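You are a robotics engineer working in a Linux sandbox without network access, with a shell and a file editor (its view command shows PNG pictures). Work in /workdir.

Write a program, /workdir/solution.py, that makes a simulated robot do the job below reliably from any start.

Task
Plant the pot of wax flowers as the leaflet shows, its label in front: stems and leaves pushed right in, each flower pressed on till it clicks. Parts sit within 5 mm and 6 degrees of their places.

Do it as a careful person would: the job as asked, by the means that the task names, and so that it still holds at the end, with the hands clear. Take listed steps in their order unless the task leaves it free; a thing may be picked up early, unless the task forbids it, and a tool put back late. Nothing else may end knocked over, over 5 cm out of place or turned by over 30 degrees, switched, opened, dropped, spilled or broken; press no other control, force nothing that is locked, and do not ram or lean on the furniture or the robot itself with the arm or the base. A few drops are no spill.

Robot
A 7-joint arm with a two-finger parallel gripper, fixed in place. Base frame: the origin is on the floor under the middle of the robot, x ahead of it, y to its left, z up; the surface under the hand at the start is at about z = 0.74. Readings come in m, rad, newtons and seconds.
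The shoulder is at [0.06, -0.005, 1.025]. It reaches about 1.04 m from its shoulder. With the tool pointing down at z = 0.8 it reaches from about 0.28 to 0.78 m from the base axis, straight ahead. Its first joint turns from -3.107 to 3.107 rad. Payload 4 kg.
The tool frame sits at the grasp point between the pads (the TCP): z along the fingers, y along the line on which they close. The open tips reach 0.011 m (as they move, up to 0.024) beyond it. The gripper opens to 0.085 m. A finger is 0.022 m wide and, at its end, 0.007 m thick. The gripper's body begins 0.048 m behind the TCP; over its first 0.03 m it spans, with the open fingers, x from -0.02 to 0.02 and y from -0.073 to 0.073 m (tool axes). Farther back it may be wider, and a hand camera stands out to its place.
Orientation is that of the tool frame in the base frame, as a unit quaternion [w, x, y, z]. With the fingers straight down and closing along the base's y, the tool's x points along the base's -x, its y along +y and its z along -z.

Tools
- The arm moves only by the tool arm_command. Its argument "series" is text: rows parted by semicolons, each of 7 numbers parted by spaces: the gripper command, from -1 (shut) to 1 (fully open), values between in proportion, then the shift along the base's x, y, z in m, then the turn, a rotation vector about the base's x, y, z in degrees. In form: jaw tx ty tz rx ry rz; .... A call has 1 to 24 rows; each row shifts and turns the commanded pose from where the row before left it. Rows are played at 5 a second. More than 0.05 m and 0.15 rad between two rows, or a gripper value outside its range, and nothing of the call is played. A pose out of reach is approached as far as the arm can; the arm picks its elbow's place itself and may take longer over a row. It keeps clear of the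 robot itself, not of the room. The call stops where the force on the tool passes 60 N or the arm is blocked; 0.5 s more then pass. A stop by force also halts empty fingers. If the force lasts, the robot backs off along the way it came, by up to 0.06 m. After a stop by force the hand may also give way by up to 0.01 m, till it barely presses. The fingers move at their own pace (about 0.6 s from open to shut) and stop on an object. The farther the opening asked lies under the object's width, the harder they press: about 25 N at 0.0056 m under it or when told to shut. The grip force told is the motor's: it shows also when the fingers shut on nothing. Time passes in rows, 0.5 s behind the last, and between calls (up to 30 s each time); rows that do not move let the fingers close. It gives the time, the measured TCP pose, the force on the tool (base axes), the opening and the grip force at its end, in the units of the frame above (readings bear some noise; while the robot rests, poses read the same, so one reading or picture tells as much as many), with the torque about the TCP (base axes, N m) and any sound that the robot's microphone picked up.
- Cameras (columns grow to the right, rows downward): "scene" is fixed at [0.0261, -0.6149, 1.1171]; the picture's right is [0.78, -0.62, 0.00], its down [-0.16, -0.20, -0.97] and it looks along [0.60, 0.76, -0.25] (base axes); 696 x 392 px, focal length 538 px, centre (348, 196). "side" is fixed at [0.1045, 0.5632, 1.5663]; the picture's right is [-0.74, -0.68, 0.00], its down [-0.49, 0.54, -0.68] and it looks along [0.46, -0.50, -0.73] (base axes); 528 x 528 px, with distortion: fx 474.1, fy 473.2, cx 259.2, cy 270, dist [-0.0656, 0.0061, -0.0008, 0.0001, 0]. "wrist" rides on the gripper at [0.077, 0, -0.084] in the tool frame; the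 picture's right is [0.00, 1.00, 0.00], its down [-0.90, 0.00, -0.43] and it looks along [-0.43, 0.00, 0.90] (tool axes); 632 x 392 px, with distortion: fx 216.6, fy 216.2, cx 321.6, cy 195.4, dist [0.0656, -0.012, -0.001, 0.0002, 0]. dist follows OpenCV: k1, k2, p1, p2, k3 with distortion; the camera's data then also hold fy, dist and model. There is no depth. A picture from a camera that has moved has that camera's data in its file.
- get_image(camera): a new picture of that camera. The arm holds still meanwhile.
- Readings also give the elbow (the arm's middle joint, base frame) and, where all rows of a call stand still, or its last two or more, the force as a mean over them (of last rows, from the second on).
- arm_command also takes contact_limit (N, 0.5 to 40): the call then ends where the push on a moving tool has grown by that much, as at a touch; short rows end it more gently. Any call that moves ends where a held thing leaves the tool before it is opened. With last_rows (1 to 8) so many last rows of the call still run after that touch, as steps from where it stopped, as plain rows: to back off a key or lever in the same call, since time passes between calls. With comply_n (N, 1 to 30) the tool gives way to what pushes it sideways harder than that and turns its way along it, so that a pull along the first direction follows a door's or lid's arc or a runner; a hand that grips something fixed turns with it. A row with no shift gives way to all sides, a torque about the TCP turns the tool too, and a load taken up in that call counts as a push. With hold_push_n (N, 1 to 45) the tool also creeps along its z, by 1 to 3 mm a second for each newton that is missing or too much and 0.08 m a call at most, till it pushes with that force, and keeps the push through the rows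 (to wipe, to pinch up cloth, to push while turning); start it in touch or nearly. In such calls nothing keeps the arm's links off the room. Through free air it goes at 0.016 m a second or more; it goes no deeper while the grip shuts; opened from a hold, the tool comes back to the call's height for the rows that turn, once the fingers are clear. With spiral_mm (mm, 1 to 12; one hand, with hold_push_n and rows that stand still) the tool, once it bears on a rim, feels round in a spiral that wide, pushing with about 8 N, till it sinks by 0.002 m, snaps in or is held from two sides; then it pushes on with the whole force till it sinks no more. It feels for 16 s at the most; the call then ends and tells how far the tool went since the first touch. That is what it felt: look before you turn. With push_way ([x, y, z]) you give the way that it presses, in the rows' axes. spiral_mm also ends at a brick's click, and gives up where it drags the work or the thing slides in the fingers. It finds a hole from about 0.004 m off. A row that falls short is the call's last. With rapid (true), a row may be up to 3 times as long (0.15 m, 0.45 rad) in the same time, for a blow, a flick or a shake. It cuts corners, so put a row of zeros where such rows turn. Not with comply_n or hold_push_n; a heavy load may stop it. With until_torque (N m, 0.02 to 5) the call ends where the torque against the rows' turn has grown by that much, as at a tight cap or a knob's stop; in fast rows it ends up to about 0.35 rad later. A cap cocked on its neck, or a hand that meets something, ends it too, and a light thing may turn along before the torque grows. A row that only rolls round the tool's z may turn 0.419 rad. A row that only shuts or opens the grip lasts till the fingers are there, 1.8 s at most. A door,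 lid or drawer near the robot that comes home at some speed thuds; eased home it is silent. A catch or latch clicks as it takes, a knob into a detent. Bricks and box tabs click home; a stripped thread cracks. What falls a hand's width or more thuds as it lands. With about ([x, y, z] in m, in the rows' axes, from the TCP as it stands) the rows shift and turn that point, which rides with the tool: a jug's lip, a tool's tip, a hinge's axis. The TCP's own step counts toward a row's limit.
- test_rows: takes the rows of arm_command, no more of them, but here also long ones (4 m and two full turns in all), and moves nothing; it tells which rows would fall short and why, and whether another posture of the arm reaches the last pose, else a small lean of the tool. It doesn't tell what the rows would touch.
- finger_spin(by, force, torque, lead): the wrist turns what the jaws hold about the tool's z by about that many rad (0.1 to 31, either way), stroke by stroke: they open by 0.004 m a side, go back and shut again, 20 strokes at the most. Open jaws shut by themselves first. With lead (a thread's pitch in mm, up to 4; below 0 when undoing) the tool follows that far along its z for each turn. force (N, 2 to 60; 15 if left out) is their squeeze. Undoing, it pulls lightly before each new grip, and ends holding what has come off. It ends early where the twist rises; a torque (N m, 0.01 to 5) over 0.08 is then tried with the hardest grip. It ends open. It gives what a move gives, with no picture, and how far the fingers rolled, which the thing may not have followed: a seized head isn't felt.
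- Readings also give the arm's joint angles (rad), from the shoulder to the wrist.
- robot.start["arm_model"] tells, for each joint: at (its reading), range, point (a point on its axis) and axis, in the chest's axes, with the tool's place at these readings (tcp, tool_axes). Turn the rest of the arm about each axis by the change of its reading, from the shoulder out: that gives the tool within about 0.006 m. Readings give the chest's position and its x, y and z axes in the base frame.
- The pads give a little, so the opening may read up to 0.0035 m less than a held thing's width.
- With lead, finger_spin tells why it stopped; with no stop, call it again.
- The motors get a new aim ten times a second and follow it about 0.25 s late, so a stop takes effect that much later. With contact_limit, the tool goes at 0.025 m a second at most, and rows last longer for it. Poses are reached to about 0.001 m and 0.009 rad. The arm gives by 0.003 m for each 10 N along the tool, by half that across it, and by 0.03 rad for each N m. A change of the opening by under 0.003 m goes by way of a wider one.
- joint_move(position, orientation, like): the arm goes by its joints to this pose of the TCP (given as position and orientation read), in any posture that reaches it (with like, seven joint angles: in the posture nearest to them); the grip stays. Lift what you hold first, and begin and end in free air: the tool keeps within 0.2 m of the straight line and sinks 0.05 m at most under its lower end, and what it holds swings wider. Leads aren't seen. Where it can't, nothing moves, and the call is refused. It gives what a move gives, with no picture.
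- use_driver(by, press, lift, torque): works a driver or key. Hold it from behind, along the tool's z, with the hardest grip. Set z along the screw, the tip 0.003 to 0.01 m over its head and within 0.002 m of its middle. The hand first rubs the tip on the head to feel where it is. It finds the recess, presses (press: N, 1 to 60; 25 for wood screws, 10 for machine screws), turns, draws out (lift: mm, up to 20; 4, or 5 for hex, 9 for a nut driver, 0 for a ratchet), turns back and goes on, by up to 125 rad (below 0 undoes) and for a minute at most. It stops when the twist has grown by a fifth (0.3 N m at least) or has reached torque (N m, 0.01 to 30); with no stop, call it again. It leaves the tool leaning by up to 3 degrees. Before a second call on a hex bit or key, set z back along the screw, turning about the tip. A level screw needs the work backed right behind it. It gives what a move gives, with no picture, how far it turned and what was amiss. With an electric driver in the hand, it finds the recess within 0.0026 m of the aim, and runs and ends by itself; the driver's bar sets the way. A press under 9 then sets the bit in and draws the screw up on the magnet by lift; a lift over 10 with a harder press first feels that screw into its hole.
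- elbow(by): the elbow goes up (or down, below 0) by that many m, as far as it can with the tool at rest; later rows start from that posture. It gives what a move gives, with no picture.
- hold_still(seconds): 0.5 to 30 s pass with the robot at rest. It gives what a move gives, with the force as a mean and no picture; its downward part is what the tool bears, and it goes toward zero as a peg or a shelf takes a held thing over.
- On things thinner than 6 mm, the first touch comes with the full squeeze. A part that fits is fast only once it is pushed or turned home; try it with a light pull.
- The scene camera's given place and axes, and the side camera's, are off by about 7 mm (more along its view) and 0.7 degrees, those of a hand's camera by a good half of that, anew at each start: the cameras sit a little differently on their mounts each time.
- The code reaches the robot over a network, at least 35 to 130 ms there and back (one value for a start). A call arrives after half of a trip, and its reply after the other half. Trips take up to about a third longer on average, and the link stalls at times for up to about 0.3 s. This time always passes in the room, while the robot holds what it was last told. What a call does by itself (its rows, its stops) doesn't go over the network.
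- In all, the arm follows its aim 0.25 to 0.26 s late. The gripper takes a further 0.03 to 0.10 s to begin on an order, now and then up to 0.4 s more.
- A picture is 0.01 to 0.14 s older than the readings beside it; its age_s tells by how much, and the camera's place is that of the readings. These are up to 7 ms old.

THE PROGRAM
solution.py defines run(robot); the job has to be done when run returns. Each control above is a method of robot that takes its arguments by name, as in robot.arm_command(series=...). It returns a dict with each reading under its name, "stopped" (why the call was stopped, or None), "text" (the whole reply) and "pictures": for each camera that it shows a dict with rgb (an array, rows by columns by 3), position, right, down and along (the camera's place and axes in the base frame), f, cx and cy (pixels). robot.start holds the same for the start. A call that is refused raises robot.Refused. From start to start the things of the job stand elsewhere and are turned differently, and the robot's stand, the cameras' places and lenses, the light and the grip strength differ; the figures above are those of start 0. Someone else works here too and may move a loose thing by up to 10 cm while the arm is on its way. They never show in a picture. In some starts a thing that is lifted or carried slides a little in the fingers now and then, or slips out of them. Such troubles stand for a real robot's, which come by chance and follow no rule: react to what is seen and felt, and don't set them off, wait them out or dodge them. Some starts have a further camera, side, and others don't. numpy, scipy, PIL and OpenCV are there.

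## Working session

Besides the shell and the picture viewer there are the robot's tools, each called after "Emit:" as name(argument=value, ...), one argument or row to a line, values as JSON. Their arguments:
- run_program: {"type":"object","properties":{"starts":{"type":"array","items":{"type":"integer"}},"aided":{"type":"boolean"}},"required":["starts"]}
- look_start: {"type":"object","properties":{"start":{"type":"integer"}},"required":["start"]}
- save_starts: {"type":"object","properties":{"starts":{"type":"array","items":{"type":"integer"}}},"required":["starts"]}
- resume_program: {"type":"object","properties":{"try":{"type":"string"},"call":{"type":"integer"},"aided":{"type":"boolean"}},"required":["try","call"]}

Start 0 reads:
time_s: 0.0
position: [0.5029, -0.2055, 1.0248]
orientation: [0.0, 0.0, 1.0, 0.0]
ft_force: [0.1, 0.3, 0.0]
wrist_torque: [0.0, -0.01, 0.01]
width: 0.0852
gripper_force: 0.1
joint angles: [-0.035, 0.49, 0.658, 1.367, -0.298, 1.384, -2.45]
elbow: [0.2586, -0.0129, 1.3927]
chest position: [-0.0, -0.0001, 1.0247]
chest axes: [[1.0, -0.0002, 0.0], [0.0002, 1.0, 0.0], [0.0, 0.0, 1.0]]
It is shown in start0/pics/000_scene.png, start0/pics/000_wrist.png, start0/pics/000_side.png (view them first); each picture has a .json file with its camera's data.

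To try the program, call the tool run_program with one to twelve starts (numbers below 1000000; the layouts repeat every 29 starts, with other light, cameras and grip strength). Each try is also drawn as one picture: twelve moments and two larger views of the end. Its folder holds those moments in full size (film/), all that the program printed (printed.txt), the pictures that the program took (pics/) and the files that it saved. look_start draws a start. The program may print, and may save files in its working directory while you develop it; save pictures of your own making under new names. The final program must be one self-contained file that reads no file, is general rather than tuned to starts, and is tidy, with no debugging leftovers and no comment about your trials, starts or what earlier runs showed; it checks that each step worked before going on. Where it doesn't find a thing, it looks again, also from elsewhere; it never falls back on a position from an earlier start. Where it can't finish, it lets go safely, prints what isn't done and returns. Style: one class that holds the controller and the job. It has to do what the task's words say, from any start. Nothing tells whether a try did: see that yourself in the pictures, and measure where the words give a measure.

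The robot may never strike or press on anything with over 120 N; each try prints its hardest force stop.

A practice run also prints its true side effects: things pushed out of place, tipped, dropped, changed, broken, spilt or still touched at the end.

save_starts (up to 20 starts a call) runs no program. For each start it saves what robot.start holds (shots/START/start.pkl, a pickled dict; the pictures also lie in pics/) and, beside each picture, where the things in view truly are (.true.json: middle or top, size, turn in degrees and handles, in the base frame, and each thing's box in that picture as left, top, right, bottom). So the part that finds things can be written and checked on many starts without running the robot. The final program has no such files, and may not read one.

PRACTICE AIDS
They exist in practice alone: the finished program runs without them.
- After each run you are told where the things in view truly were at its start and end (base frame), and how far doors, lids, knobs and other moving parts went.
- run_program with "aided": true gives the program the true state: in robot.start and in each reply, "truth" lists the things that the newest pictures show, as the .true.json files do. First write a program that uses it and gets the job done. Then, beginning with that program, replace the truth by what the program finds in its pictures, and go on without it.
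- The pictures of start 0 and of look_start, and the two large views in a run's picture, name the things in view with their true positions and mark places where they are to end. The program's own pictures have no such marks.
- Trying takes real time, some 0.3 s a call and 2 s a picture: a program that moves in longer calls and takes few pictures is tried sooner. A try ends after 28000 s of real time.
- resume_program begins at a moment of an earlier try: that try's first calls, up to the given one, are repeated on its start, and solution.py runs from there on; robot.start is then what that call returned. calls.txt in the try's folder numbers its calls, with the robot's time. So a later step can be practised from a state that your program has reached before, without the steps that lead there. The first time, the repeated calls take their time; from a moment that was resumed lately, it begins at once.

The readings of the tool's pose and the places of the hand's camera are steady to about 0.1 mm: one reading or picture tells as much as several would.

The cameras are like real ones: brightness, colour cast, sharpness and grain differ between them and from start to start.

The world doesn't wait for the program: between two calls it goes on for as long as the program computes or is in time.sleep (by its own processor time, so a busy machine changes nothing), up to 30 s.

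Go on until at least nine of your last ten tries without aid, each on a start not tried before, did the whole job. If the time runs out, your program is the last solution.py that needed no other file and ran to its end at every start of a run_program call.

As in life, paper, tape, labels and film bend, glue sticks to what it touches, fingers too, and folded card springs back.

```bash
cd /workdir; ls -laR . | head -50; for f in start0/pics/*.json; do echo $f; cat $f; echo; done
```

```text
.:
total 16
drwxr-xr-x  4 agent agent 4096 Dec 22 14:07 .
drwxr-xr-x 22 root  root  4096 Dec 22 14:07 ..
drwxr-xr-x  2 agent agent 4096 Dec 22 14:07 pics
drwxr-xr-x  3 agent agent 4096 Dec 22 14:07 start0

./pics:
total 8
drwxr-xr-x 2 agent agent 4096 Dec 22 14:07 .
drwxr-xr-x 4 agent agent 4096 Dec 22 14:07 ..

./start0:
total 12
drwxr-xr-x 3 agent agent 4096 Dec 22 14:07 .
drwxr-xr-x 4 agent agent 4096 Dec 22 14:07 ..
drwxr-xr-x 2 agent agent 4096 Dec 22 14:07 pics

./start0/pics:
total 1048
drwxr-xr-x 2 agent agent   4096 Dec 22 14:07 .
drwxr-xr-x 3 agent agent   4096 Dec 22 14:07 ..
-rw-r--r-- 1 agent agent    198 Jan  1  1970 000_scene.json
-rw-r--r-- 1 agent agent 361099 Jan  1  1970 000_scene.png
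-rw-r--r-- 1 agent agent    277 Jan  1  1970 000_side.json
-rw-r--r-- 1 agent agent 379901 Jan  1  1970 000_side.png
-rw-r--r-- 1 agent agent    273 Jan  1  1970 000_wrist.json
-rw-r--r-- 1 agent agent 305873 Jan  1  1970 000_wrist.png
start0/pics/000_scene.json
{"position": [0.0261, -0.6149, 1.1171], "right": [0.7814, -0.6241, 0.0], "down": [-0.1561, -0.1955, -0.9682], "along": [0.6042, 0.7565, -0.2501], "f": 538.5, "cx": 348.0, "cy": 196.0, "age_s": 0.04}
start0/pics/000_side.json
{"position": [0.1045, 0.5632, 1.5663], "right": [-0.7374, -0.6755, 0.0], "down": [-0.4948, 0.5401, -0.6807], "along": [0.4598, -0.502, -0.7325], "f": 474.1, "cx": 259.2, "cy": 270.0, "fy": 473.2, "dist": [-0.0656, 0.0061, -0.0008, 0.0001, 0], "model": "radial", "age_s": 0.027}
start0/pics/000_wrist.json
{"position": [0.4259, -0.205, 1.1092], "right": [-0.0015, 1.0, -0.0008], "down": [0.9023, 0.0018, 0.4311], "along": [0.4311, -0.0001, -0.9023], "f": 216.6, "cx": 321.6, "cy": 195.4, "fy": 216.2, "dist": [0.0656, -0.012, -0.001, 0.0002, 0], "model": "radial", "age_s": 0.02}
```

View /workdir/start0/pics/000_scene.png

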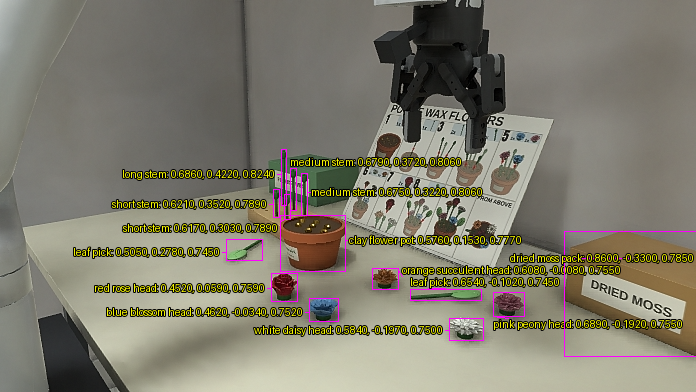

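View /workdir/start0/pics/000_wrist.png

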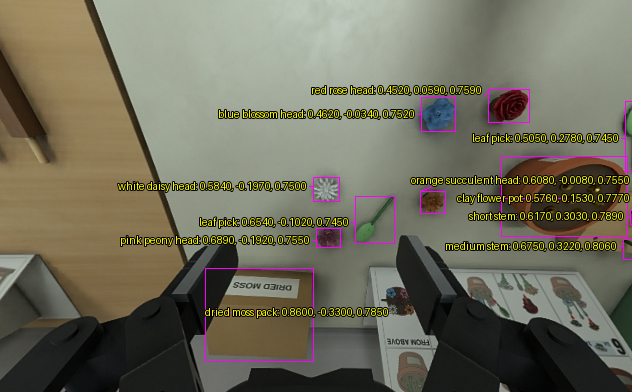

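View /workdir/start0/pics/000_side.png

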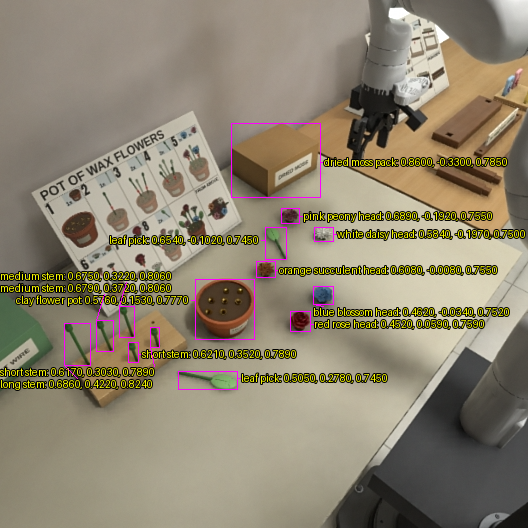

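Emit:
save_starts(
  starts=[0,1,2,3,4,5,6,7,8,9,10,11,12,13,14,15,16,17,18,19],
)

```text
shots/0: start.pkl, pics/000_scene.true.json, pics/000_wrist.true.json, pics/000_side.true.json
shots/1: start.pkl, pics/000_scene.true.json, pics/000_wrist.true.json, pics/000_side.true.json
shots/2: start.pkl, pics/000_scene.true.json, pics/000_wrist.true.json, pics/000_side.true.json
shots/3: start.pkl, pics/000_scene.true.json, pics/000_wrist.true.json, pics/000_side.true.json
shots/4: start.pkl, pics/000_scene.true.json, pics/000_wrist.true.json, pics/000_side.true.json
shots/5: start.pkl, pics/000_scene.true.json, pics/000_wrist.true.json, pics/000_side.true.json
shots/6: start.pkl, pics/000_scene.true.json, pics/000_wrist.true.json, pics/000_side.true.json
shots/7: start.pkl, pics/000_scene.true.json, pics/000_wrist.true.json, pics/000_side.true.json
shots/8: start.pkl, pics/000_scene.true.json, pics/000_wrist.true.json, pics/000_side.true.json
shots/9: start.pkl, pics/000_scene.true.json, pics/000_wrist.true.json, pics/000_side.true.json
shots/10: start.pkl, pics/000_scene.true.json, pics/000_wrist.true.json, pics/000_side.true.json
shots/11: start.pkl, pics/000_scene.true.json, pics/000_wrist.true.json, pics/000_side.true.json
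shots/12: start.pkl, pics/000_scene.true.json, pics/000_wrist.true.json, pics/000_side.true.json
shots/13: start.pkl, pics/000_scene.true.json, pics/000_wrist.true.json, pics/000_side.true.json
shots/14: start.pkl, pics/000_scene.true.json, pics/000_wrist.true.json, pics/000_side.true.json
shots/15: start.pkl, pics/000_scene.true.json, pics/000_wrist.true.json, pics/000_side.true.json
shots/16: start.pkl, pics/000_scene.true.json, pics/000_wrist.true.json, pics/000_side.true.json
shots/17: start.pkl, pics/000_scene.true.json, pics/000_wrist.true.json, pics/000_side.true.json
shots/18: start.pkl, pics/000_scene.true.json, pics/000_wrist.true.json, pics/000_side.true.json
shots/19: start.pkl, pics/000_scene.true.json, pics/000_wrist.true.json, pics/000_side.true.json
```

```bash
cd /workdir; ls -R shots | head -40; nproc; free -g; python3 -c "import cv2,scipy,numpy,PIL;print(cv2.__version__,scipy.__version__,numpy.__version__,PIL.__version__)"; python3 --version; pip list 2>/dev/null
```

```text
shots:
0
1
10
11
12
13
14
15
16
17
18
19
2
3
4
5
6
7
8
9

shots/0:
pics
start.pkl

shots/0/pics:
000_scene.json
000_scene.png
000_scene.true.json
000_side.json
000_side.png
000_side.true.json
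000_wrist.json
000_wrist.png
000_wrist.true.json

shots/1:
pics
start.pkl
2
               total        used        free      shared  buff/cache   available
Mem:               3           0           3           0           0           3
Swap:              0           0           0
4.12.0 1.16.1 2.3.5 12.3.0
Python 3.13.15
```

```bash
cd /workdir; cat shots/0/pics/000_scene.true.json; echo; python3 -c "
import pickle
d=pickle.load(open('shots/0/start.pkl','rb'))
for k,v in d.items():
    if k=='pictures':
        for c,p in v.items(): print(c,{a:(b if a!='rgb' else b.shape) for a,b in p.items()})
    else: print(k,v)
"
```

```text
{"time_s": 0.0, "things": [{"name": "clay flower pot", "centre": [0.576, 0.153, 0.777], "size": [0.12, 0.117, 0.075], "yaw": -96.0, "tilt": 0, "foot_top_z": [0.74, 0.815], "box": [280, 215, 345, 271]}, {"name": "short stem", "centre": [0.621, 0.352, 0.789], "size": [0.013, 0.013, 0.086], "yaw": -95.0, "tilt": 0, "foot_top_z": [0.746, 0.832], "box": [273, 189, 279, 217]}, {"name": "short stem", "centre": [0.617, 0.303, 0.789], "size": [0.013, 0.013, 0.086], "yaw": -95.0, "tilt": 0, "foot_top_z": [0.746, 0.832], "box": [284, 194, 290, 219]}, {"name": "medium stem", "centre": [0.679, 0.372, 0.806], "size": [0.013, 0.013, 0.121], "yaw": -95.0, "tilt": 0, "foot_top_z": [0.746, 0.867], "box": [290, 168, 296, 210]}, {"name": "medium stem", "centre": [0.675, 0.322, 0.806], "size": [0.013, 0.013, 0.121], "yaw": -95.0, "tilt": 0, "foot_top_z": [0.746, 0.867], "box": [301, 173, 307, 215]}, {"name": "long stem", "centre": [0.686, 0.422, 0.824], "size": [0.013, 0.013, 0.156], "yaw": -95.0, "tilt": 1, "foot_top_z": [0.746, 0.902], "box": [281, 149, 286, 205]}, {"name": "leaf pick", "centre": [0.654, -0.102, 0.745], "size": [0.032, 0.01, 0.118], "yaw": 61.0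, "tilt": 90, "foot_top_z": [0.74, 0.75], "box": [410, 289, 481, 300]}, {"name": "leaf pick", "centre": [0.505, 0.278, 0.745], "size": [0.032, 0.01, 0.118], "yaw": -61.0, "tilt": 90, "foot_top_z": [0.74, 0.75], "box": [226, 239, 262, 260]}, {"name": "pink peony head", "centre": [0.689, -0.192, 0.755], "size": [0.046, 0.045, 0.03], "yaw": -148.0, "tilt": 0, "foot_top_z": [0.74, 0.77], "box": [493, 292, 524, 316]}, {"name": "blue blossom head", "centre": [0.462, -0.034, 0.752], "size": [0.044, 0.045, 0.024], "yaw": -27.0, "tilt": 0, "foot_top_z": [0.74, 0.764], "box": [309, 298, 338, 321]}, {"name": "orange succulent head", "centre": [0.608, -0.008, 0.755], "size": [0.045, 0.044, 0.03], "yaw": -24.0, "tilt": 0, "foot_top_z": [0.74, 0.77], "box": [372, 268, 398, 289]}, {"name": "white daisy head", "centre": [0.584, -0.197, 0.75], "size": [0.047, 0.047, 0.02], "yaw": 113.0, "tilt": 0, "foot_top_z": [0.74, 0.76], "box": [449, 318, 483, 340]}, {"name": "red rose head", "centre": [0.452, 0.059, 0.759], "size": [0.042, 0.041, 0.039], "yaw": -106.0, "tilt": 0, "foot_top_z": [0.74, 0.779], "box": [271, 273, 297, 301]}, {"name": "dried moss pack", "centre": [0.86, -0.33, 0.785], "size": [0.2, 0.15, 0.09], "yaw": -95.0, "tilt": 0, "foot_top_z": [0.74, 0.83], "box": [564, 231, 696, 356]}]}
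stopped None
text time_s: 0.0
position: [0.5029, -0.2055, 1.0248]
orientation: [0.0, 0.0, 1.0, 0.0]
ft_force: [0.1, 0.3, 0.0]
wrist_torque: [0.0, -0.01, 0.01]
width: 0.0852
gripper_force: 0.1
joint angles: [-0.035, 0.49, 0.658, 1.367, -0.298, 1.384, -2.45]
elbow: [0.2586, -0.0129, 1.3927]
chest position: [-0.0, -0.0001, 1.0247]
chest axes: [[1.0, -0.0002, 0.0], [0.0002, 1.0, 0.0], [0.0, 0.0, 1.0]]
time_s 0.0
position [0.5029, -0.2055, 1.0248]
orientation [0.0, 0.0, 1.0, 0.0]
ft_force [0.1, 0.3, 0.0]
wrist_torque [0.0, -0.01, 0.01]
width 0.0852
gripper_force 0.1
joint angles [-0.035, 0.49, 0.658, 1.367, -0.298, 1.384, -2.45]
elbow [0.2586, -0.0129, 1.3927]
chest position [-0.0, -0.0001, 1.0247]
chest axes [[1.0, -0.0002, 0.0], [0.0002, 1.0, 0.0], [0.0, 0.0, 1.0]]
scene {'position': array([ 0.0261, -0.6149,  1.1171]), 'right': array([ 0.7814, -0.6241,  0.    ]), 'down': array([-0.1561, -0.1955, -0.9682]), 'along': array([ 0.6042,  0.7565, -0.2501]), 'f': 538.5, 'cx': 348.0, 'cy': 196.0, 'age_s': 0.04, 'rgb': (392, 696, 3)}
wrist {'position': array([ 0.4259, -0.205 ,  1.1092]), 'right': array([-1.5e-03,  1.0e+00, -8.0e-04]), 'down': array([0.9023, 0.0018, 0.4311]), 'along': array([ 4.311e-01, -1.000e-04, -9.023e-01]), 'f': 216.6, 'cx': 321.6, 'cy': 195.4, 'fy': 216.2, 'dist': array([ 0.0656, -0.012 , -0.001 ,  0.0002,  0.    ]), 'model': 'radial', 'age_s': 0.02, 'rgb': (392, 632, 3)}
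side {'position': array([0.1045, 0.5632, 1.5663]), 'right': array([-0.7374, -0.6755,  0.    ]), 'down': array([-0.4948,  0.5401, -0.6807]), 'along': array([ 0.4598, -0.502 , -0.7325]), 'f': 474.1, 'cx': 259.2, 'cy': 270.0, 'fy': 473.2, 'dist': array([-0.0656,  0.0061, -0.0008,  0.0001,  0.    ]), 'model': 'radial', 'age_s': 0.027, 'rgb': (528, 528, 3)}
arm_model {'at': [-0.03491, 0.48991, 0.65869, 1.36642, -0.29758, 1.38387, -2.45062], 'range': [[-3.05433, 3.05433], [-2.19911, 2.19911], [-3.05433, 3.05433], [0.03491, 2.53073], [-3.05433, 3.05433], [-2.04204, 2.04204], [-3.05433, 3.05433]], 'point': [[0.06, 0.0, -0.1284], [0.0598, -0.0054, 0.0], [0.1585, -0.0152, 0.1856], [0.261, -0.0137, 0.3694], [0.4225, -0.1394, 0.329], [0.5028, -0.2056, 0.3094], [0.5031, -0.2055, 0.1419]], 'axis': [[0.0, 0.0, 1.0], [0.0349, 0.9994, 0.0], [-0.4702, 0.0164, -0.8824], [0.5675, 0.7714, -0.288], [-0.7573, 0.6262, 0.1852], [0.6373, 0.7706, 0.0002], [-0.0007, 0.0003, 1.0]], 'slides': [False, False, False, False, False, False, False], 'tcp': [0.5032, -0.2055, -0.0001], 'tool_axes': [[-1.0, 0.0001, -0.0007], [0.0001, 1.0, -0.0003], [0.0007, -0.0003, -1.0]]}
```

```bash
cd /workdir; python3 -c "
import cv2,numpy as np
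ims=[cv2.imread(f'shots/{i}/pics/000_scene.png') for i in range(12)]
print([i.shape for i in ims])
ims=[cv2.resize(i,(696,392)) for i in ims]
cv2.imwrite('pics/a.png',np.vstack([np.hstack(ims[r*3:r*3+3]) for r in range(4)]))
im=cv2.imread('shots/0/pics/000_side.png')[100:330,20:260]
cv2.imwrite('pics/b.png',cv2.resize(im,None,fx=5,fy=5,interpolation=cv2.INTER_CUBIC))
"
```

```text
[(392, 696, 3), (392, 696, 3), (392, 696, 3), (392, 696, 3), (392, 696, 3), (392, 696, 3), (392, 696, 3), (392, 696, 3), (392, 696, 3), (392, 696, 3), (392, 696, 3), (392, 696, 3)]
```

View /workdir/pics/a.png

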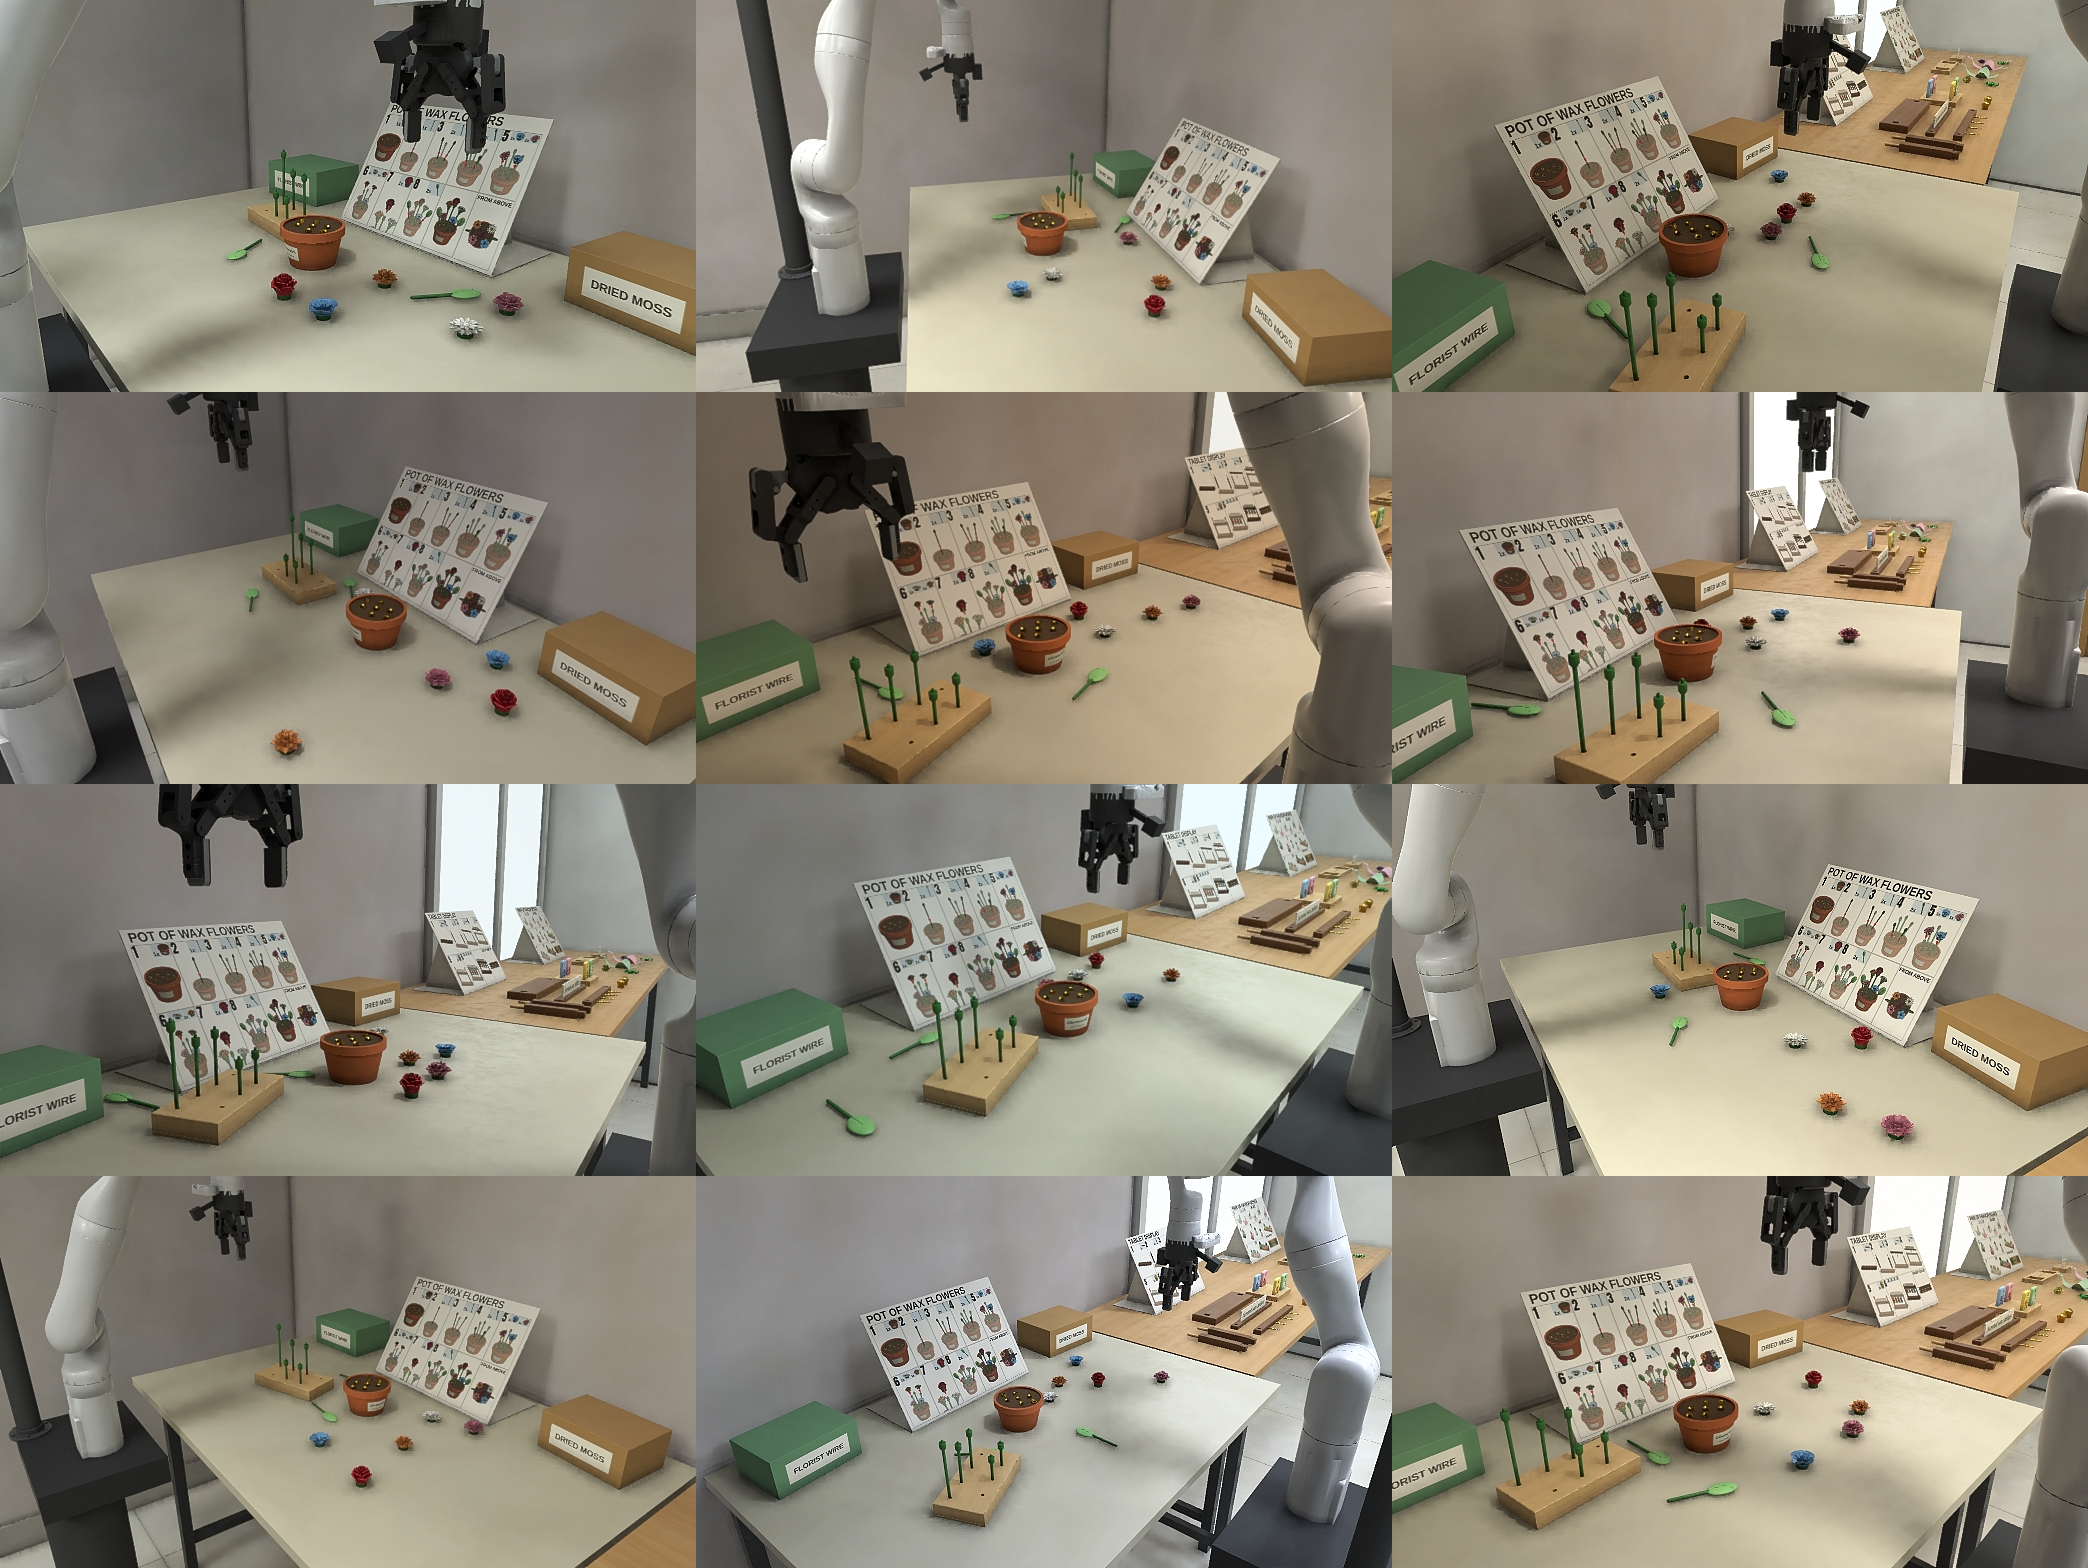

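View /workdir/pics/b.png

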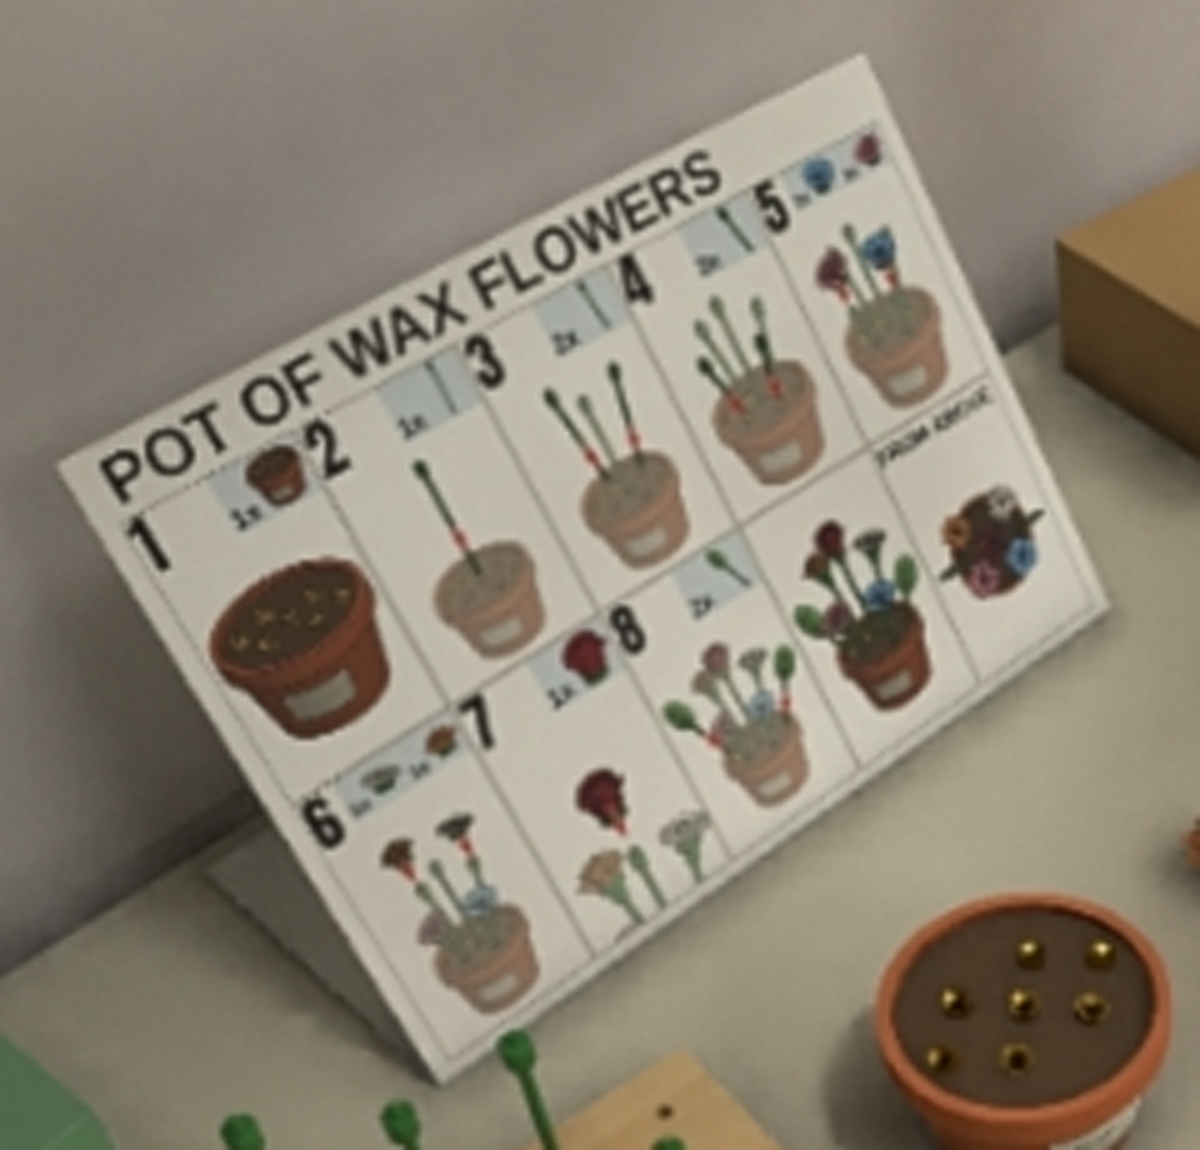

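Emit:
save_starts(
  starts=[20,21,22,23,24,25,26,27,28,29,30,31,32,33,34,35,36,37,38,39],
)

```text
shots/20: start.pkl, pics/000_scene.true.json, pics/000_wrist.true.json, pics/000_side.true.json
shots/21: start.pkl, pics/000_scene.true.json, pics/000_wrist.true.json, pics/000_side.true.json
shots/22: start.pkl, pics/000_scene.true.json, pics/000_wrist.true.json, pics/000_side.true.json
shots/23: start.pkl, pics/000_scene.true.json, pics/000_wrist.true.json, pics/000_side.true.json
shots/24: start.pkl, pics/000_scene.true.json, pics/000_wrist.true.json, pics/000_side.true.json
shots/25: start.pkl, pics/000_scene.true.json, pics/000_wrist.true.json, pics/000_side.true.json
shots/26: start.pkl, pics/000_scene.true.json, pics/000_wrist.true.json, pics/000_side.true.json
shots/27: start.pkl, pics/000_scene.true.json, pics/000_wrist.true.json, pics/000_side.true.json
shots/28: start.pkl, pics/000_scene.true.json, pics/000_wrist.true.json, pics/000_side.true.json
shots/29: start.pkl, pics/000_scene.true.json, pics/000_wrist.true.json, pics/000_side.true.json
shots/30: start.pkl, pics/000_scene.true.json, pics/000_wrist.true.json, pics/000_side.true.json
shots/31: start.pkl, pics/000_scene.true.json, pics/000_wrist.true.json, pics/000_side.true.json
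shots/32: start.pkl, pics/000_scene.true.json, pics/000_wrist.true.json, pics/000_side.true.json
shots/33: start.pkl, pics/000_scene.true.json, pics/000_wrist.true.json, pics/000_side.true.json
shots/34: start.pkl, pics/000_scene.true.json, pics/000_wrist.true.json, pics/000_side.true.json
shots/35: start.pkl, pics/000_scene.true.json, pics/000_wrist.true.json, pics/000_side.true.json
shots/36: start.pkl, pics/000_scene.true.json, pics/000_wrist.true.json, pics/000_side.true.json
shots/37: start.pkl, pics/000_scene.true.json, pics/000_wrist.true.json, pics/000_side.true.json
shots/38: start.pkl, pics/000_scene.true.json, pics/000_wrist.true.json, pics/000_side.true.json
shots/39: start.pkl, pics/000_scene.true.json, pics/000_wrist.true.json, pics/000_side.true.json
```

```bash
cd /workdir; cat > tr.py <<'E'
import json,glob,pickle,sys
import numpy as np
def truth(i):
    T={}
    for f in sorted(glob.glob(f'shots/{i}/pics/*.true.json')):
        for t in json.load(open(f))['things']:
            T[(t['name'],tuple(t['centre']))]=t
    return list(T.values())
if __name__=='__main__':
  for i in range(30):
    d=pickle.load(open(f'shots/{i}/start.pkl','rb'))
    T=truth(i)
    print(i,list(d['pictures']),d['position'],np.round(d['orientation'],2),d['chest position'],'sh',d['arm_model']['point'][1])
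    print('   ',' '.join(f"{t['name'].split()[0][:4]}({t['centre'][0]:.2f},{t['centre'][1]:.2f},{t['yaw']:.0f})" for t in sorted(T,key=lambda t:t['name']) if 'medium' not in t['name'] and 'short' not in t['name']), [t['foot_top_z'] for t in T if 'pot' in t['name']],len(T))
E
python3 tr.py
```

```text
0 ['scene', 'wrist', 'side'] [0.5029, -0.2055, 1.0248] [0. 0. 1. 0.] [-0.0, -0.0001, 1.0247] sh [0.0598, -0.0054, 0.0]
    blue(0.46,-0.03,-27) clay(0.58,0.15,-96) drie(0.86,-0.33,-95) leaf(0.65,-0.10,61) leaf(0.51,0.28,-61) long(0.69,0.42,-95) oran(0.61,-0.01,-24) pink(0.69,-0.19,-148) red(0.45,0.06,-106) whit(0.58,-0.20,113) [[0.74, 0.815]] 14
1 ['scene', 'wrist', 'side'] [0.3352, 0.3435, 1.041] [0. 0. 1. 0.] [0.0001, -0.0001, 1.0249] sh [0.0641, -0.0034, 0.0]
    blue(0.40,-0.05,-127) clay(0.50,0.16,-93) leaf(0.46,0.38,-85) leaf(0.73,0.24,143) long(0.64,0.42,-90) oran(0.69,-0.09,-62) pink(0.71,0.13,127) red(0.64,-0.18,-68) stem(0.61,0.34,-90) whit(0.48,0.01,12) [[0.74, 0.815]] 14
2 ['scene', 'wrist', 'side'] [0.5122, 0.0674, 1.0091] [0. 0. 1. 0.] [0.0001, -0.0001, 1.0248] sh [0.0578, -0.0049, 0.0]
    blue(0.70,-0.27,38) clay(0.67,0.15,6) flow(0.87,0.11,-90) leaf(0.70,0.35,68) leaf(0.49,0.01,-146) long(0.56,0.46,-82) oran(0.59,-0.18,28) pink(0.59,-0.00,98) red(0.60,-0.08,139) stem(0.54,0.38,-82) whit(0.68,0.03,106) [[0.74, 0.815], [0.74, 1.005]] 15
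3 ['scene', 'wrist', 'side'] [0.4326, 0.2251, 1.0845] [0. 0. 1. 0.] [-0.0001, -0.0, 1.0248] sh [0.0614, -0.0052, 0.0]
    blue(0.75,-0.17,-106) clay(0.62,0.03,-100) leaf(0.71,0.25,150) leaf(0.48,0.33,155) long(0.64,0.42,-90) oran(0.34,-0.14,102) pink(0.62,-0.15,-119) red(0.66,-0.26,-166) stem(0.61,0.34,-90) whit(0.71,0.19,-44) [[0.74, 0.815]] 14
4 ['scene', 'wrist', 'side'] [0.4392, 0.3098, 1.0767] [0. 0. 1. 0.] [-0.0001, 0.0001, 1.0248] sh [0.0632, -0.0043, 0.0]
    blue(0.70,-0.04,-6) clay(0.60,-0.09,-90) leaf(0.48,-0.10,15) leaf(0.73,0.17,-77) long(0.57,0.27,-75) oran(0.57,-0.41,-15) pink(0.55,-0.52,90) red(0.69,-0.29,22) stem(0.56,0.18,-75) whit(0.59,-0.27,61) [[0.74, 0.815]] 14
5 ['scene', 'wrist', 'side'] [0.4641, -0.0923, 1.1004] [0. 0. 1. 0.] [0.0, -0.0002, 1.025] sh [0.061, -0.0053, 0.0]
    blue(0.58,-0.24,120) clay(0.62,0.13,-68) leaf(0.43,0.21,-140) leaf(0.81,0.37,-79) long(0.59,0.46,-98) oran(0.62,-0.15,94) pink(0.40,-0.15,-179) red(0.69,-0.06,131) whit(0.56,-0.04,24) [[0.74, 0.815]] 13
6 ['scene', 'wrist', 'side'] [0.4209, 0.3163, 1.0864] [0. 0. 1. 0.] [-0.0001, -0.0, 1.0248] sh [0.0634, -0.0042, 0.0]
    blue(0.51,-0.33,-135) clay(0.59,-0.12,90) leaf(0.80,0.19,96) leaf(0.69,-0.04,-53) long(0.67,0.21,-74) oran(0.54,-0.24,-167) pink(0.46,-0.20,11) red(0.46,-0.09,-170) stem(0.66,0.13,-74) whit(0.70,-0.38,-151) [[0.74, 0.815]] 14
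7 ['scene', 'wrist', 'side'] [0.522, 0.0601, 1.0203] [0. 0. 1. 0.] [0.0, 0.0001, 1.0246] sh [0.0577, -0.0049, 0.0]
    blue(0.53,-0.05,85) clay(0.57,0.11,-115) flow(0.87,0.11,-90) leaf(0.63,0.54,-89) leaf(0.73,0.35,4) long(0.56,0.41,-70) oran(0.53,-0.24,-48) pink(0.71,0.01,165) red(0.72,-0.19,-110) stem(0.56,0.33,-70) whit(0.70,-0.10,125) [[0.74, 0.815], [0.74, 1.005]] 15
8 ['scene', 'wrist', 'side'] [0.4562, 0.0576, 1.085] [0. 0. 1. 0.] [0.0001, 0.0, 1.0248] sh [0.057, -0.0044, 0.0]
    blue(0.46,0.06,63) clay(0.60,-0.06,-171) leaf(0.76,0.16,15) leaf(0.42,-0.12,144) long(0.60,0.23,-93) oran(0.52,-0.47,-87) pink(0.56,-0.56,138) red(0.70,-0.34,-131) stem(0.57,0.16,-93) whit(0.59,-0.28,132) [[0.74, 0.815]] 14
9 ['scene', 'wrist', 'side'] [0.4519, 0.0853, 1.1135] [0. 0. 1. 0.] [0.0002, 0.0001, 1.0246] sh [0.0572, -0.0046, 0.0]
    blue(0.45,-0.28,-122) clay(0.65,-0.21,-7) leaf(0.73,-0.05,13) leaf(0.55,-0.16,-4) long(0.58,0.11,-73) oran(0.59,-0.41,-138) pink(0.77,-0.45,-80) red(0.44,-0.46,-126) stem(0.57,0.02,-73) whit(0.74,-0.35,81) [[0.74, 0.815]] 14
10 ['scene', 'wrist', 'side'] [0.4734, -0.1901, 1.0211] [0. 0. 1. 0.] [0.0002, 0.0001, 1.0251] sh [0.0602, -0.0054, 0.0]
    blue(0.80,-0.24,-56) clay(0.71,0.12,14) leaf(0.68,0.28,134) leaf(0.52,0.06,89) long(0.59,0.45,-67) oran(0.76,-0.10,177) pink(0.55,-0.30,68) red(0.67,-0.16,-28) whit(0.72,-0.01,-146) [[0.74, 0.815]] 13
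11 ['scene', 'wrist', 'side'] [0.4599, -0.0035, 1.1026] [0. 0. 1. 0.] [0.0, -0.0, 1.0248] sh [0.0561, -0.0037, 0.0]
    blue(0.47,-0.04,162) clay(0.65,0.01,-90) leaf(0.53,0.13,-24) leaf(0.70,0.11,-90) long(0.72,0.34,-85) oran(0.51,-0.30,-115) pink(0.47,-0.20,-95) red(0.66,-0.34,14) whit(0.65,-0.16,-32) [[0.74, 0.815]] 13
12 ['scene', 'wrist', 'side'] [0.4719, 0.2697, 1.01] [0. 0. 1. 0.] [-0.0002, 0.0002, 1.0248] sh [0.0621, -0.0049, 0.0]
    blue(0.71,0.13,76) clay(0.60,0.14,-178) leaf(0.43,0.32,-173) leaf(0.58,0.52,57) long(0.64,0.42,-90) oran(0.45,0.10,167) pink(0.66,0.01,18) red(0.71,-0.12,33) stem(0.61,0.34,-90) whit(0.43,-0.23,-125) [[0.74, 0.815]] 14
13 ['scene', 'wrist', 'side'] [0.1946, 0.4114, 1.067] [0. 0. 1. 0.] [-0.0002, -0.0001, 1.0248] sh [0.0651, -0.0017, 0.0]
    blue(0.56,0.05,160) clay(0.63,0.23,10) leaf(0.67,0.37,-72) leaf(0.70,0.53,-20) long(0.55,0.50,-92) oran(0.66,-0.02,59) pink(0.43,-0.15,-136) red(0.57,-0.10,-45) whit(0.45,0.21,-7) [[0.74, 0.815]] 13
14 ['scene', 'wrist', 'side'] [0.3993, -0.292, 1.0063] [0. 0. 1. 0.] [-0.0001, 0.0, 1.0249] sh [0.0571, -0.0045, 0.0]
    blue(0.56,-0.28,-156) clay(0.62,-0.13,-115) leaf(0.72,0.27,-2) leaf(0.54,-0.02,-34) long(0.61,0.25,-103) oran(0.67,-0.46,140) pink(0.38,-0.34,-113) red(0.47,-0.10,-174) whit(0.66,-0.36,-122) [[0.74, 0.815]] 13
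15 ['scene', 'wrist', 'side'] [0.4392, -0.2169, 1.0663] [0. 0. 1. 0.] [-0.0002, -0.0, 1.0249] sh [0.0594, -0.0053, 0.0]
    blue(0.59,-0.14,49) clay(0.60,0.10,-79) leaf(0.64,0.15,-130) leaf(0.48,0.04,-171) long(0.69,0.38,-121) oran(0.65,-0.29,9) pink(0.47,-0.13,173) red(0.68,-0.16,-115) whit(0.62,-0.01,33) [[0.74, 0.815]] 13
16 ['scene', 'wrist', 'side'] [0.3374, 0.3128, 1.0937] [0. 0. 1. 0.] [-0.0001, -0.0, 1.0249] sh [0.064, -0.0036, 0.0]
    blue(0.44,-0.29,-39) clay(0.62,0.15,14) leaf(0.59,-0.06,-57) leaf(0.48,0.18,-134) long(0.61,0.45,-106) oran(0.34,-0.01,125) pink(0.46,0.04,-113) red(0.56,-0.19,30) stem(0.56,0.38,-106) whit(0.72,-0.09,-85) [[0.74, 0.815]] 14
17 ['scene', 'wrist', 'side'] [0.5252, 0.1399, 1.0857] [0. 0. 1. 0.] [0.0, 0.0, 1.0247] sh [0.0593, -0.0053, 0.0]
    blue(0.72,-0.02,59) clay(0.63,0.12,-70) flow(0.87,0.23,-90) leaf(0.71,0.31,-174) leaf(0.45,0.14,172) long(0.62,0.49,-110) oran(0.44,-0.25,-22) pink(0.47,-0.07,-76) red(0.78,-0.09,149) stem(0.56,0.43,-110) whit(0.55,-0.12,9) [[0.74, 0.815], [0.74, 1.005]] 15
18 ['scene', 'wrist', 'side'] [0.4277, 0.1689, 1.0733] [0. 0. 1. 0.] [0.0001, -0.0003, 1.0249] sh [0.06, -0.0054, 0.0]
    blue(0.53,-0.42,-50) clay(0.64,-0.19,-178) leaf(0.63,0.14,-85) leaf(0.53,-0.10,177) long(0.69,0.07,-90) oran(0.70,-0.61,-74) pink(0.51,-0.31,-33) red(0.64,-0.31,-84) stem(0.66,-0.01,-90) whit(0.52,-0.53,-86) [[0.74, 0.815]] 14
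19 ['scene', 'wrist', 'side'] [0.3629, 0.2826, 1.0489] [0. 0. 1. 0.] [-0.0, 0.0001, 1.0248] sh [0.0632, -0.0043, 0.0]
    blue(0.47,-0.07,31) clay(0.61,0.07,87) leaf(0.73,0.17,20) leaf(0.41,0.15,23) long(0.59,0.35,-71) oran(0.39,-0.06,4) pink(0.66,-0.20,170) red(0.61,-0.28,114) stem(0.58,0.27,-71) whit(0.58,-0.06,9) [[0.74, 0.815]] 14
20 ['scene', 'wrist', 'side'] [0.3496, 0.2987, 1.069] [0. 0. 1. 0.] [0.0, 0.0001, 1.0249] sh [0.0637, -0.0039, 0.0]
    blue(0.59,-0.23,-24) clay(0.62,0.04,-170) leaf(0.73,-0.13,-41) leaf(0.50,0.15,-149) long(0.69,0.33,-87) oran(0.57,-0.12,136) pink(0.50,-0.24,-132) red(0.65,-0.13,-4) stem(0.66,0.25,-87) whit(0.44,-0.34,29) [[0.74, 0.815]] 14
21 ['scene', 'wrist', 'side'] [0.4639, -0.0193, 1.045] [0. 0. 1. 0.] [0.0, 0.0001, 1.0248] sh [0.0644, 0.003, 0.0]
    blue(0.71,0.07,176) clay(0.60,0.06,-175) leaf(0.50,0.34,-41) leaf(0.47,0.14,-146) long(0.66,0.40,-122) oran(0.58,0.19,-17) pink(0.71,-0.08,144) red(0.49,-0.26,-71) whit(0.59,-0.07,-50) [[0.74, 0.815]] 13
22 ['scene', 'wrist', 'side'] [0.3006, 0.3482, 1.0235] [0. 0. 1. 0.] [-0.0001, 0.0001, 1.025] sh [0.0643, -0.0032, 0.0]
    blue(0.57,0.04,9) clay(0.56,0.20,-171) leaf(0.67,0.48,143) leaf(0.66,0.56,57) long(0.60,0.47,-91) oran(0.44,0.01,-120) pink(0.59,-0.12,-148) red(0.51,-0.17,-86) stem(0.57,0.39,-91) whit(0.66,0.04,89) [[0.74, 0.815]] 14
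23 ['scene', 'wrist', 'side'] [0.423, 0.1801, 1.024] [0. 0. 1. 0.] [-0.0002, -0.0, 1.0249] sh [0.0598, -0.0054, 0.0]
    blue(0.62,-0.13,28) clay(0.64,0.01,-104) leaf(0.41,0.13,112) leaf(0.60,0.32,-157) long(0.72,0.29,-99) oran(0.52,-0.09,176) pink(0.65,-0.30,84) red(0.66,-0.38,154) stem(0.68,0.22,-99) whit(0.43,0.04,-14) [[0.74, 0.815]] 14
24 ['scene', 'wrist', 'side'] [-0.0594, -0.3714, 1.0466] [0. 0. 1. 0.] [0.0001, 0.0001, 1.0248] sh [0.0549, 0.0016, 0.0]
    blue(0.12,-0.50,138) clay(0.35,-0.56,51) leaf(0.36,-0.33,-6) leaf(0.58,-0.50,-41) long(0.61,-0.37,-135) oran(0.21,-0.46,-31) pink(0.03,-0.77,127) red(0.10,-0.67,-97) whit(0.22,-0.82,-38) [[0.74, 0.815]] 13
25 ['scene', 'wrist', 'side'] [0.4434, -0.0852, 1.0679] [0. 0. 1. 0.] [-0.0, -0.0001, 1.0249] sh [0.0619, -0.005, 0.0]
    blue(0.46,-0.22,-23) clay(0.61,-0.04,-90) leaf(0.75,-0.02,135) leaf(0.71,0.20,-149) long(0.61,0.26,-89) oran(0.70,-0.38,3) pink(0.51,-0.30,78) red(0.40,-0.06,-92) stem(0.59,0.18,-89) whit(0.61,-0.24,82) [[0.74, 0.815]] 14
26 ['scene', 'wrist', 'side'] [0.4233, 0.1793, 1.0105] [0. 0. 1. 0.] [-0.0, 0.0001, 1.0248] sh [0.0598, -0.0054, 0.0]
    blue(0.50,-0.15,-44) clay(0.65,0.07,-91) leaf(0.76,0.23,175) leaf(0.65,0.49,-145) long(0.64,0.34,-96) oran(0.51,0.05,51) pink(0.70,-0.29,12) red(0.72,-0.08,155) stem(0.60,0.26,-96) whit(0.59,-0.09,-167) [[0.74, 0.815]] 14
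27 ['scene', 'wrist', 'side'] [0.4217, 0.1096, 1.012] [0. 0. 1. 0.] [0.0, -0.0002, 1.0248] sh [0.0579, -0.005, 0.0]
    blue(0.40,-0.02,176) clay(0.61,0.04,-94) leaf(0.49,0.17,113) leaf(0.48,0.30,-44) long(0.71,0.36,-85) oran(0.68,-0.16,-83) pink(0.48,-0.16,-88) red(0.56,-0.31,-175) stem(0.69,0.28,-85) whit(0.61,-0.08,85) [[0.74, 0.815]] 14
28 ['scene', 'wrist', 'side'] [0.4184, -0.1943, 1.1091] [0. 0. 1. 0.] [-0.0001, 0.0002, 1.0249] sh [0.0597, -0.0054, 0.0]
    blue(0.50,0.13,-19) clay(0.68,0.10,-179) leaf(0.43,0.31,159) leaf(0.70,0.50,-126) long(0.56,0.37,-86) oran(0.61,-0.24,-109) pink(0.53,0.00,-104) red(0.80,-0.15,-97) whit(0.40,-0.04,113) [[0.74, 0.815]] 13
29 ['scene', 'wrist', 'side'] [0.4925, -0.2292, 1.0306] [0. 0. 1. 0.] [0.0, 0.0001, 1.0248] sh [0.0594, -0.0053, 0.0]
    blue(0.46,-0.03,-27) clay(0.58,0.15,-96) leaf(0.65,-0.10,61) leaf(0.51,0.28,-61) long(0.69,0.42,-95) oran(0.61,-0.01,-24) pink(0.69,-0.19,-148) red(0.45,0.06,-106) whit(0.58,-0.20,113) [[0.74, 0.815]] 13
```

Emit:
look_start(
  start=6,
)

```text
time_s: 0.0
position: [0.4209, 0.3163, 1.0864]
orientation: [0.0, 0.001, 1.0, 0.001]
ft_force: [0.5, -0.4, 0.6]
wrist_torque: [0.01, 0.02, 0.02]
width: 0.0852
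gripper_force: 0.0
joint angles: [0.679, 0.407, -0.061, 1.215, 0.023, 1.52, 2.405]
elbow: [0.1909, 0.1011, 1.4152]
chest position: [-0.0001, -0.0, 1.0248]
chest axes: [[1.0, -0.0002, 0.0], [0.0002, 1.0, 0.0], [0.0, 0.0, 1.0]]
pictures: runs/003_start6/pics/000_scene.png, runs/003_start6/pics/000_wrist.png, runs/003_start6/pics/000_side.png
```

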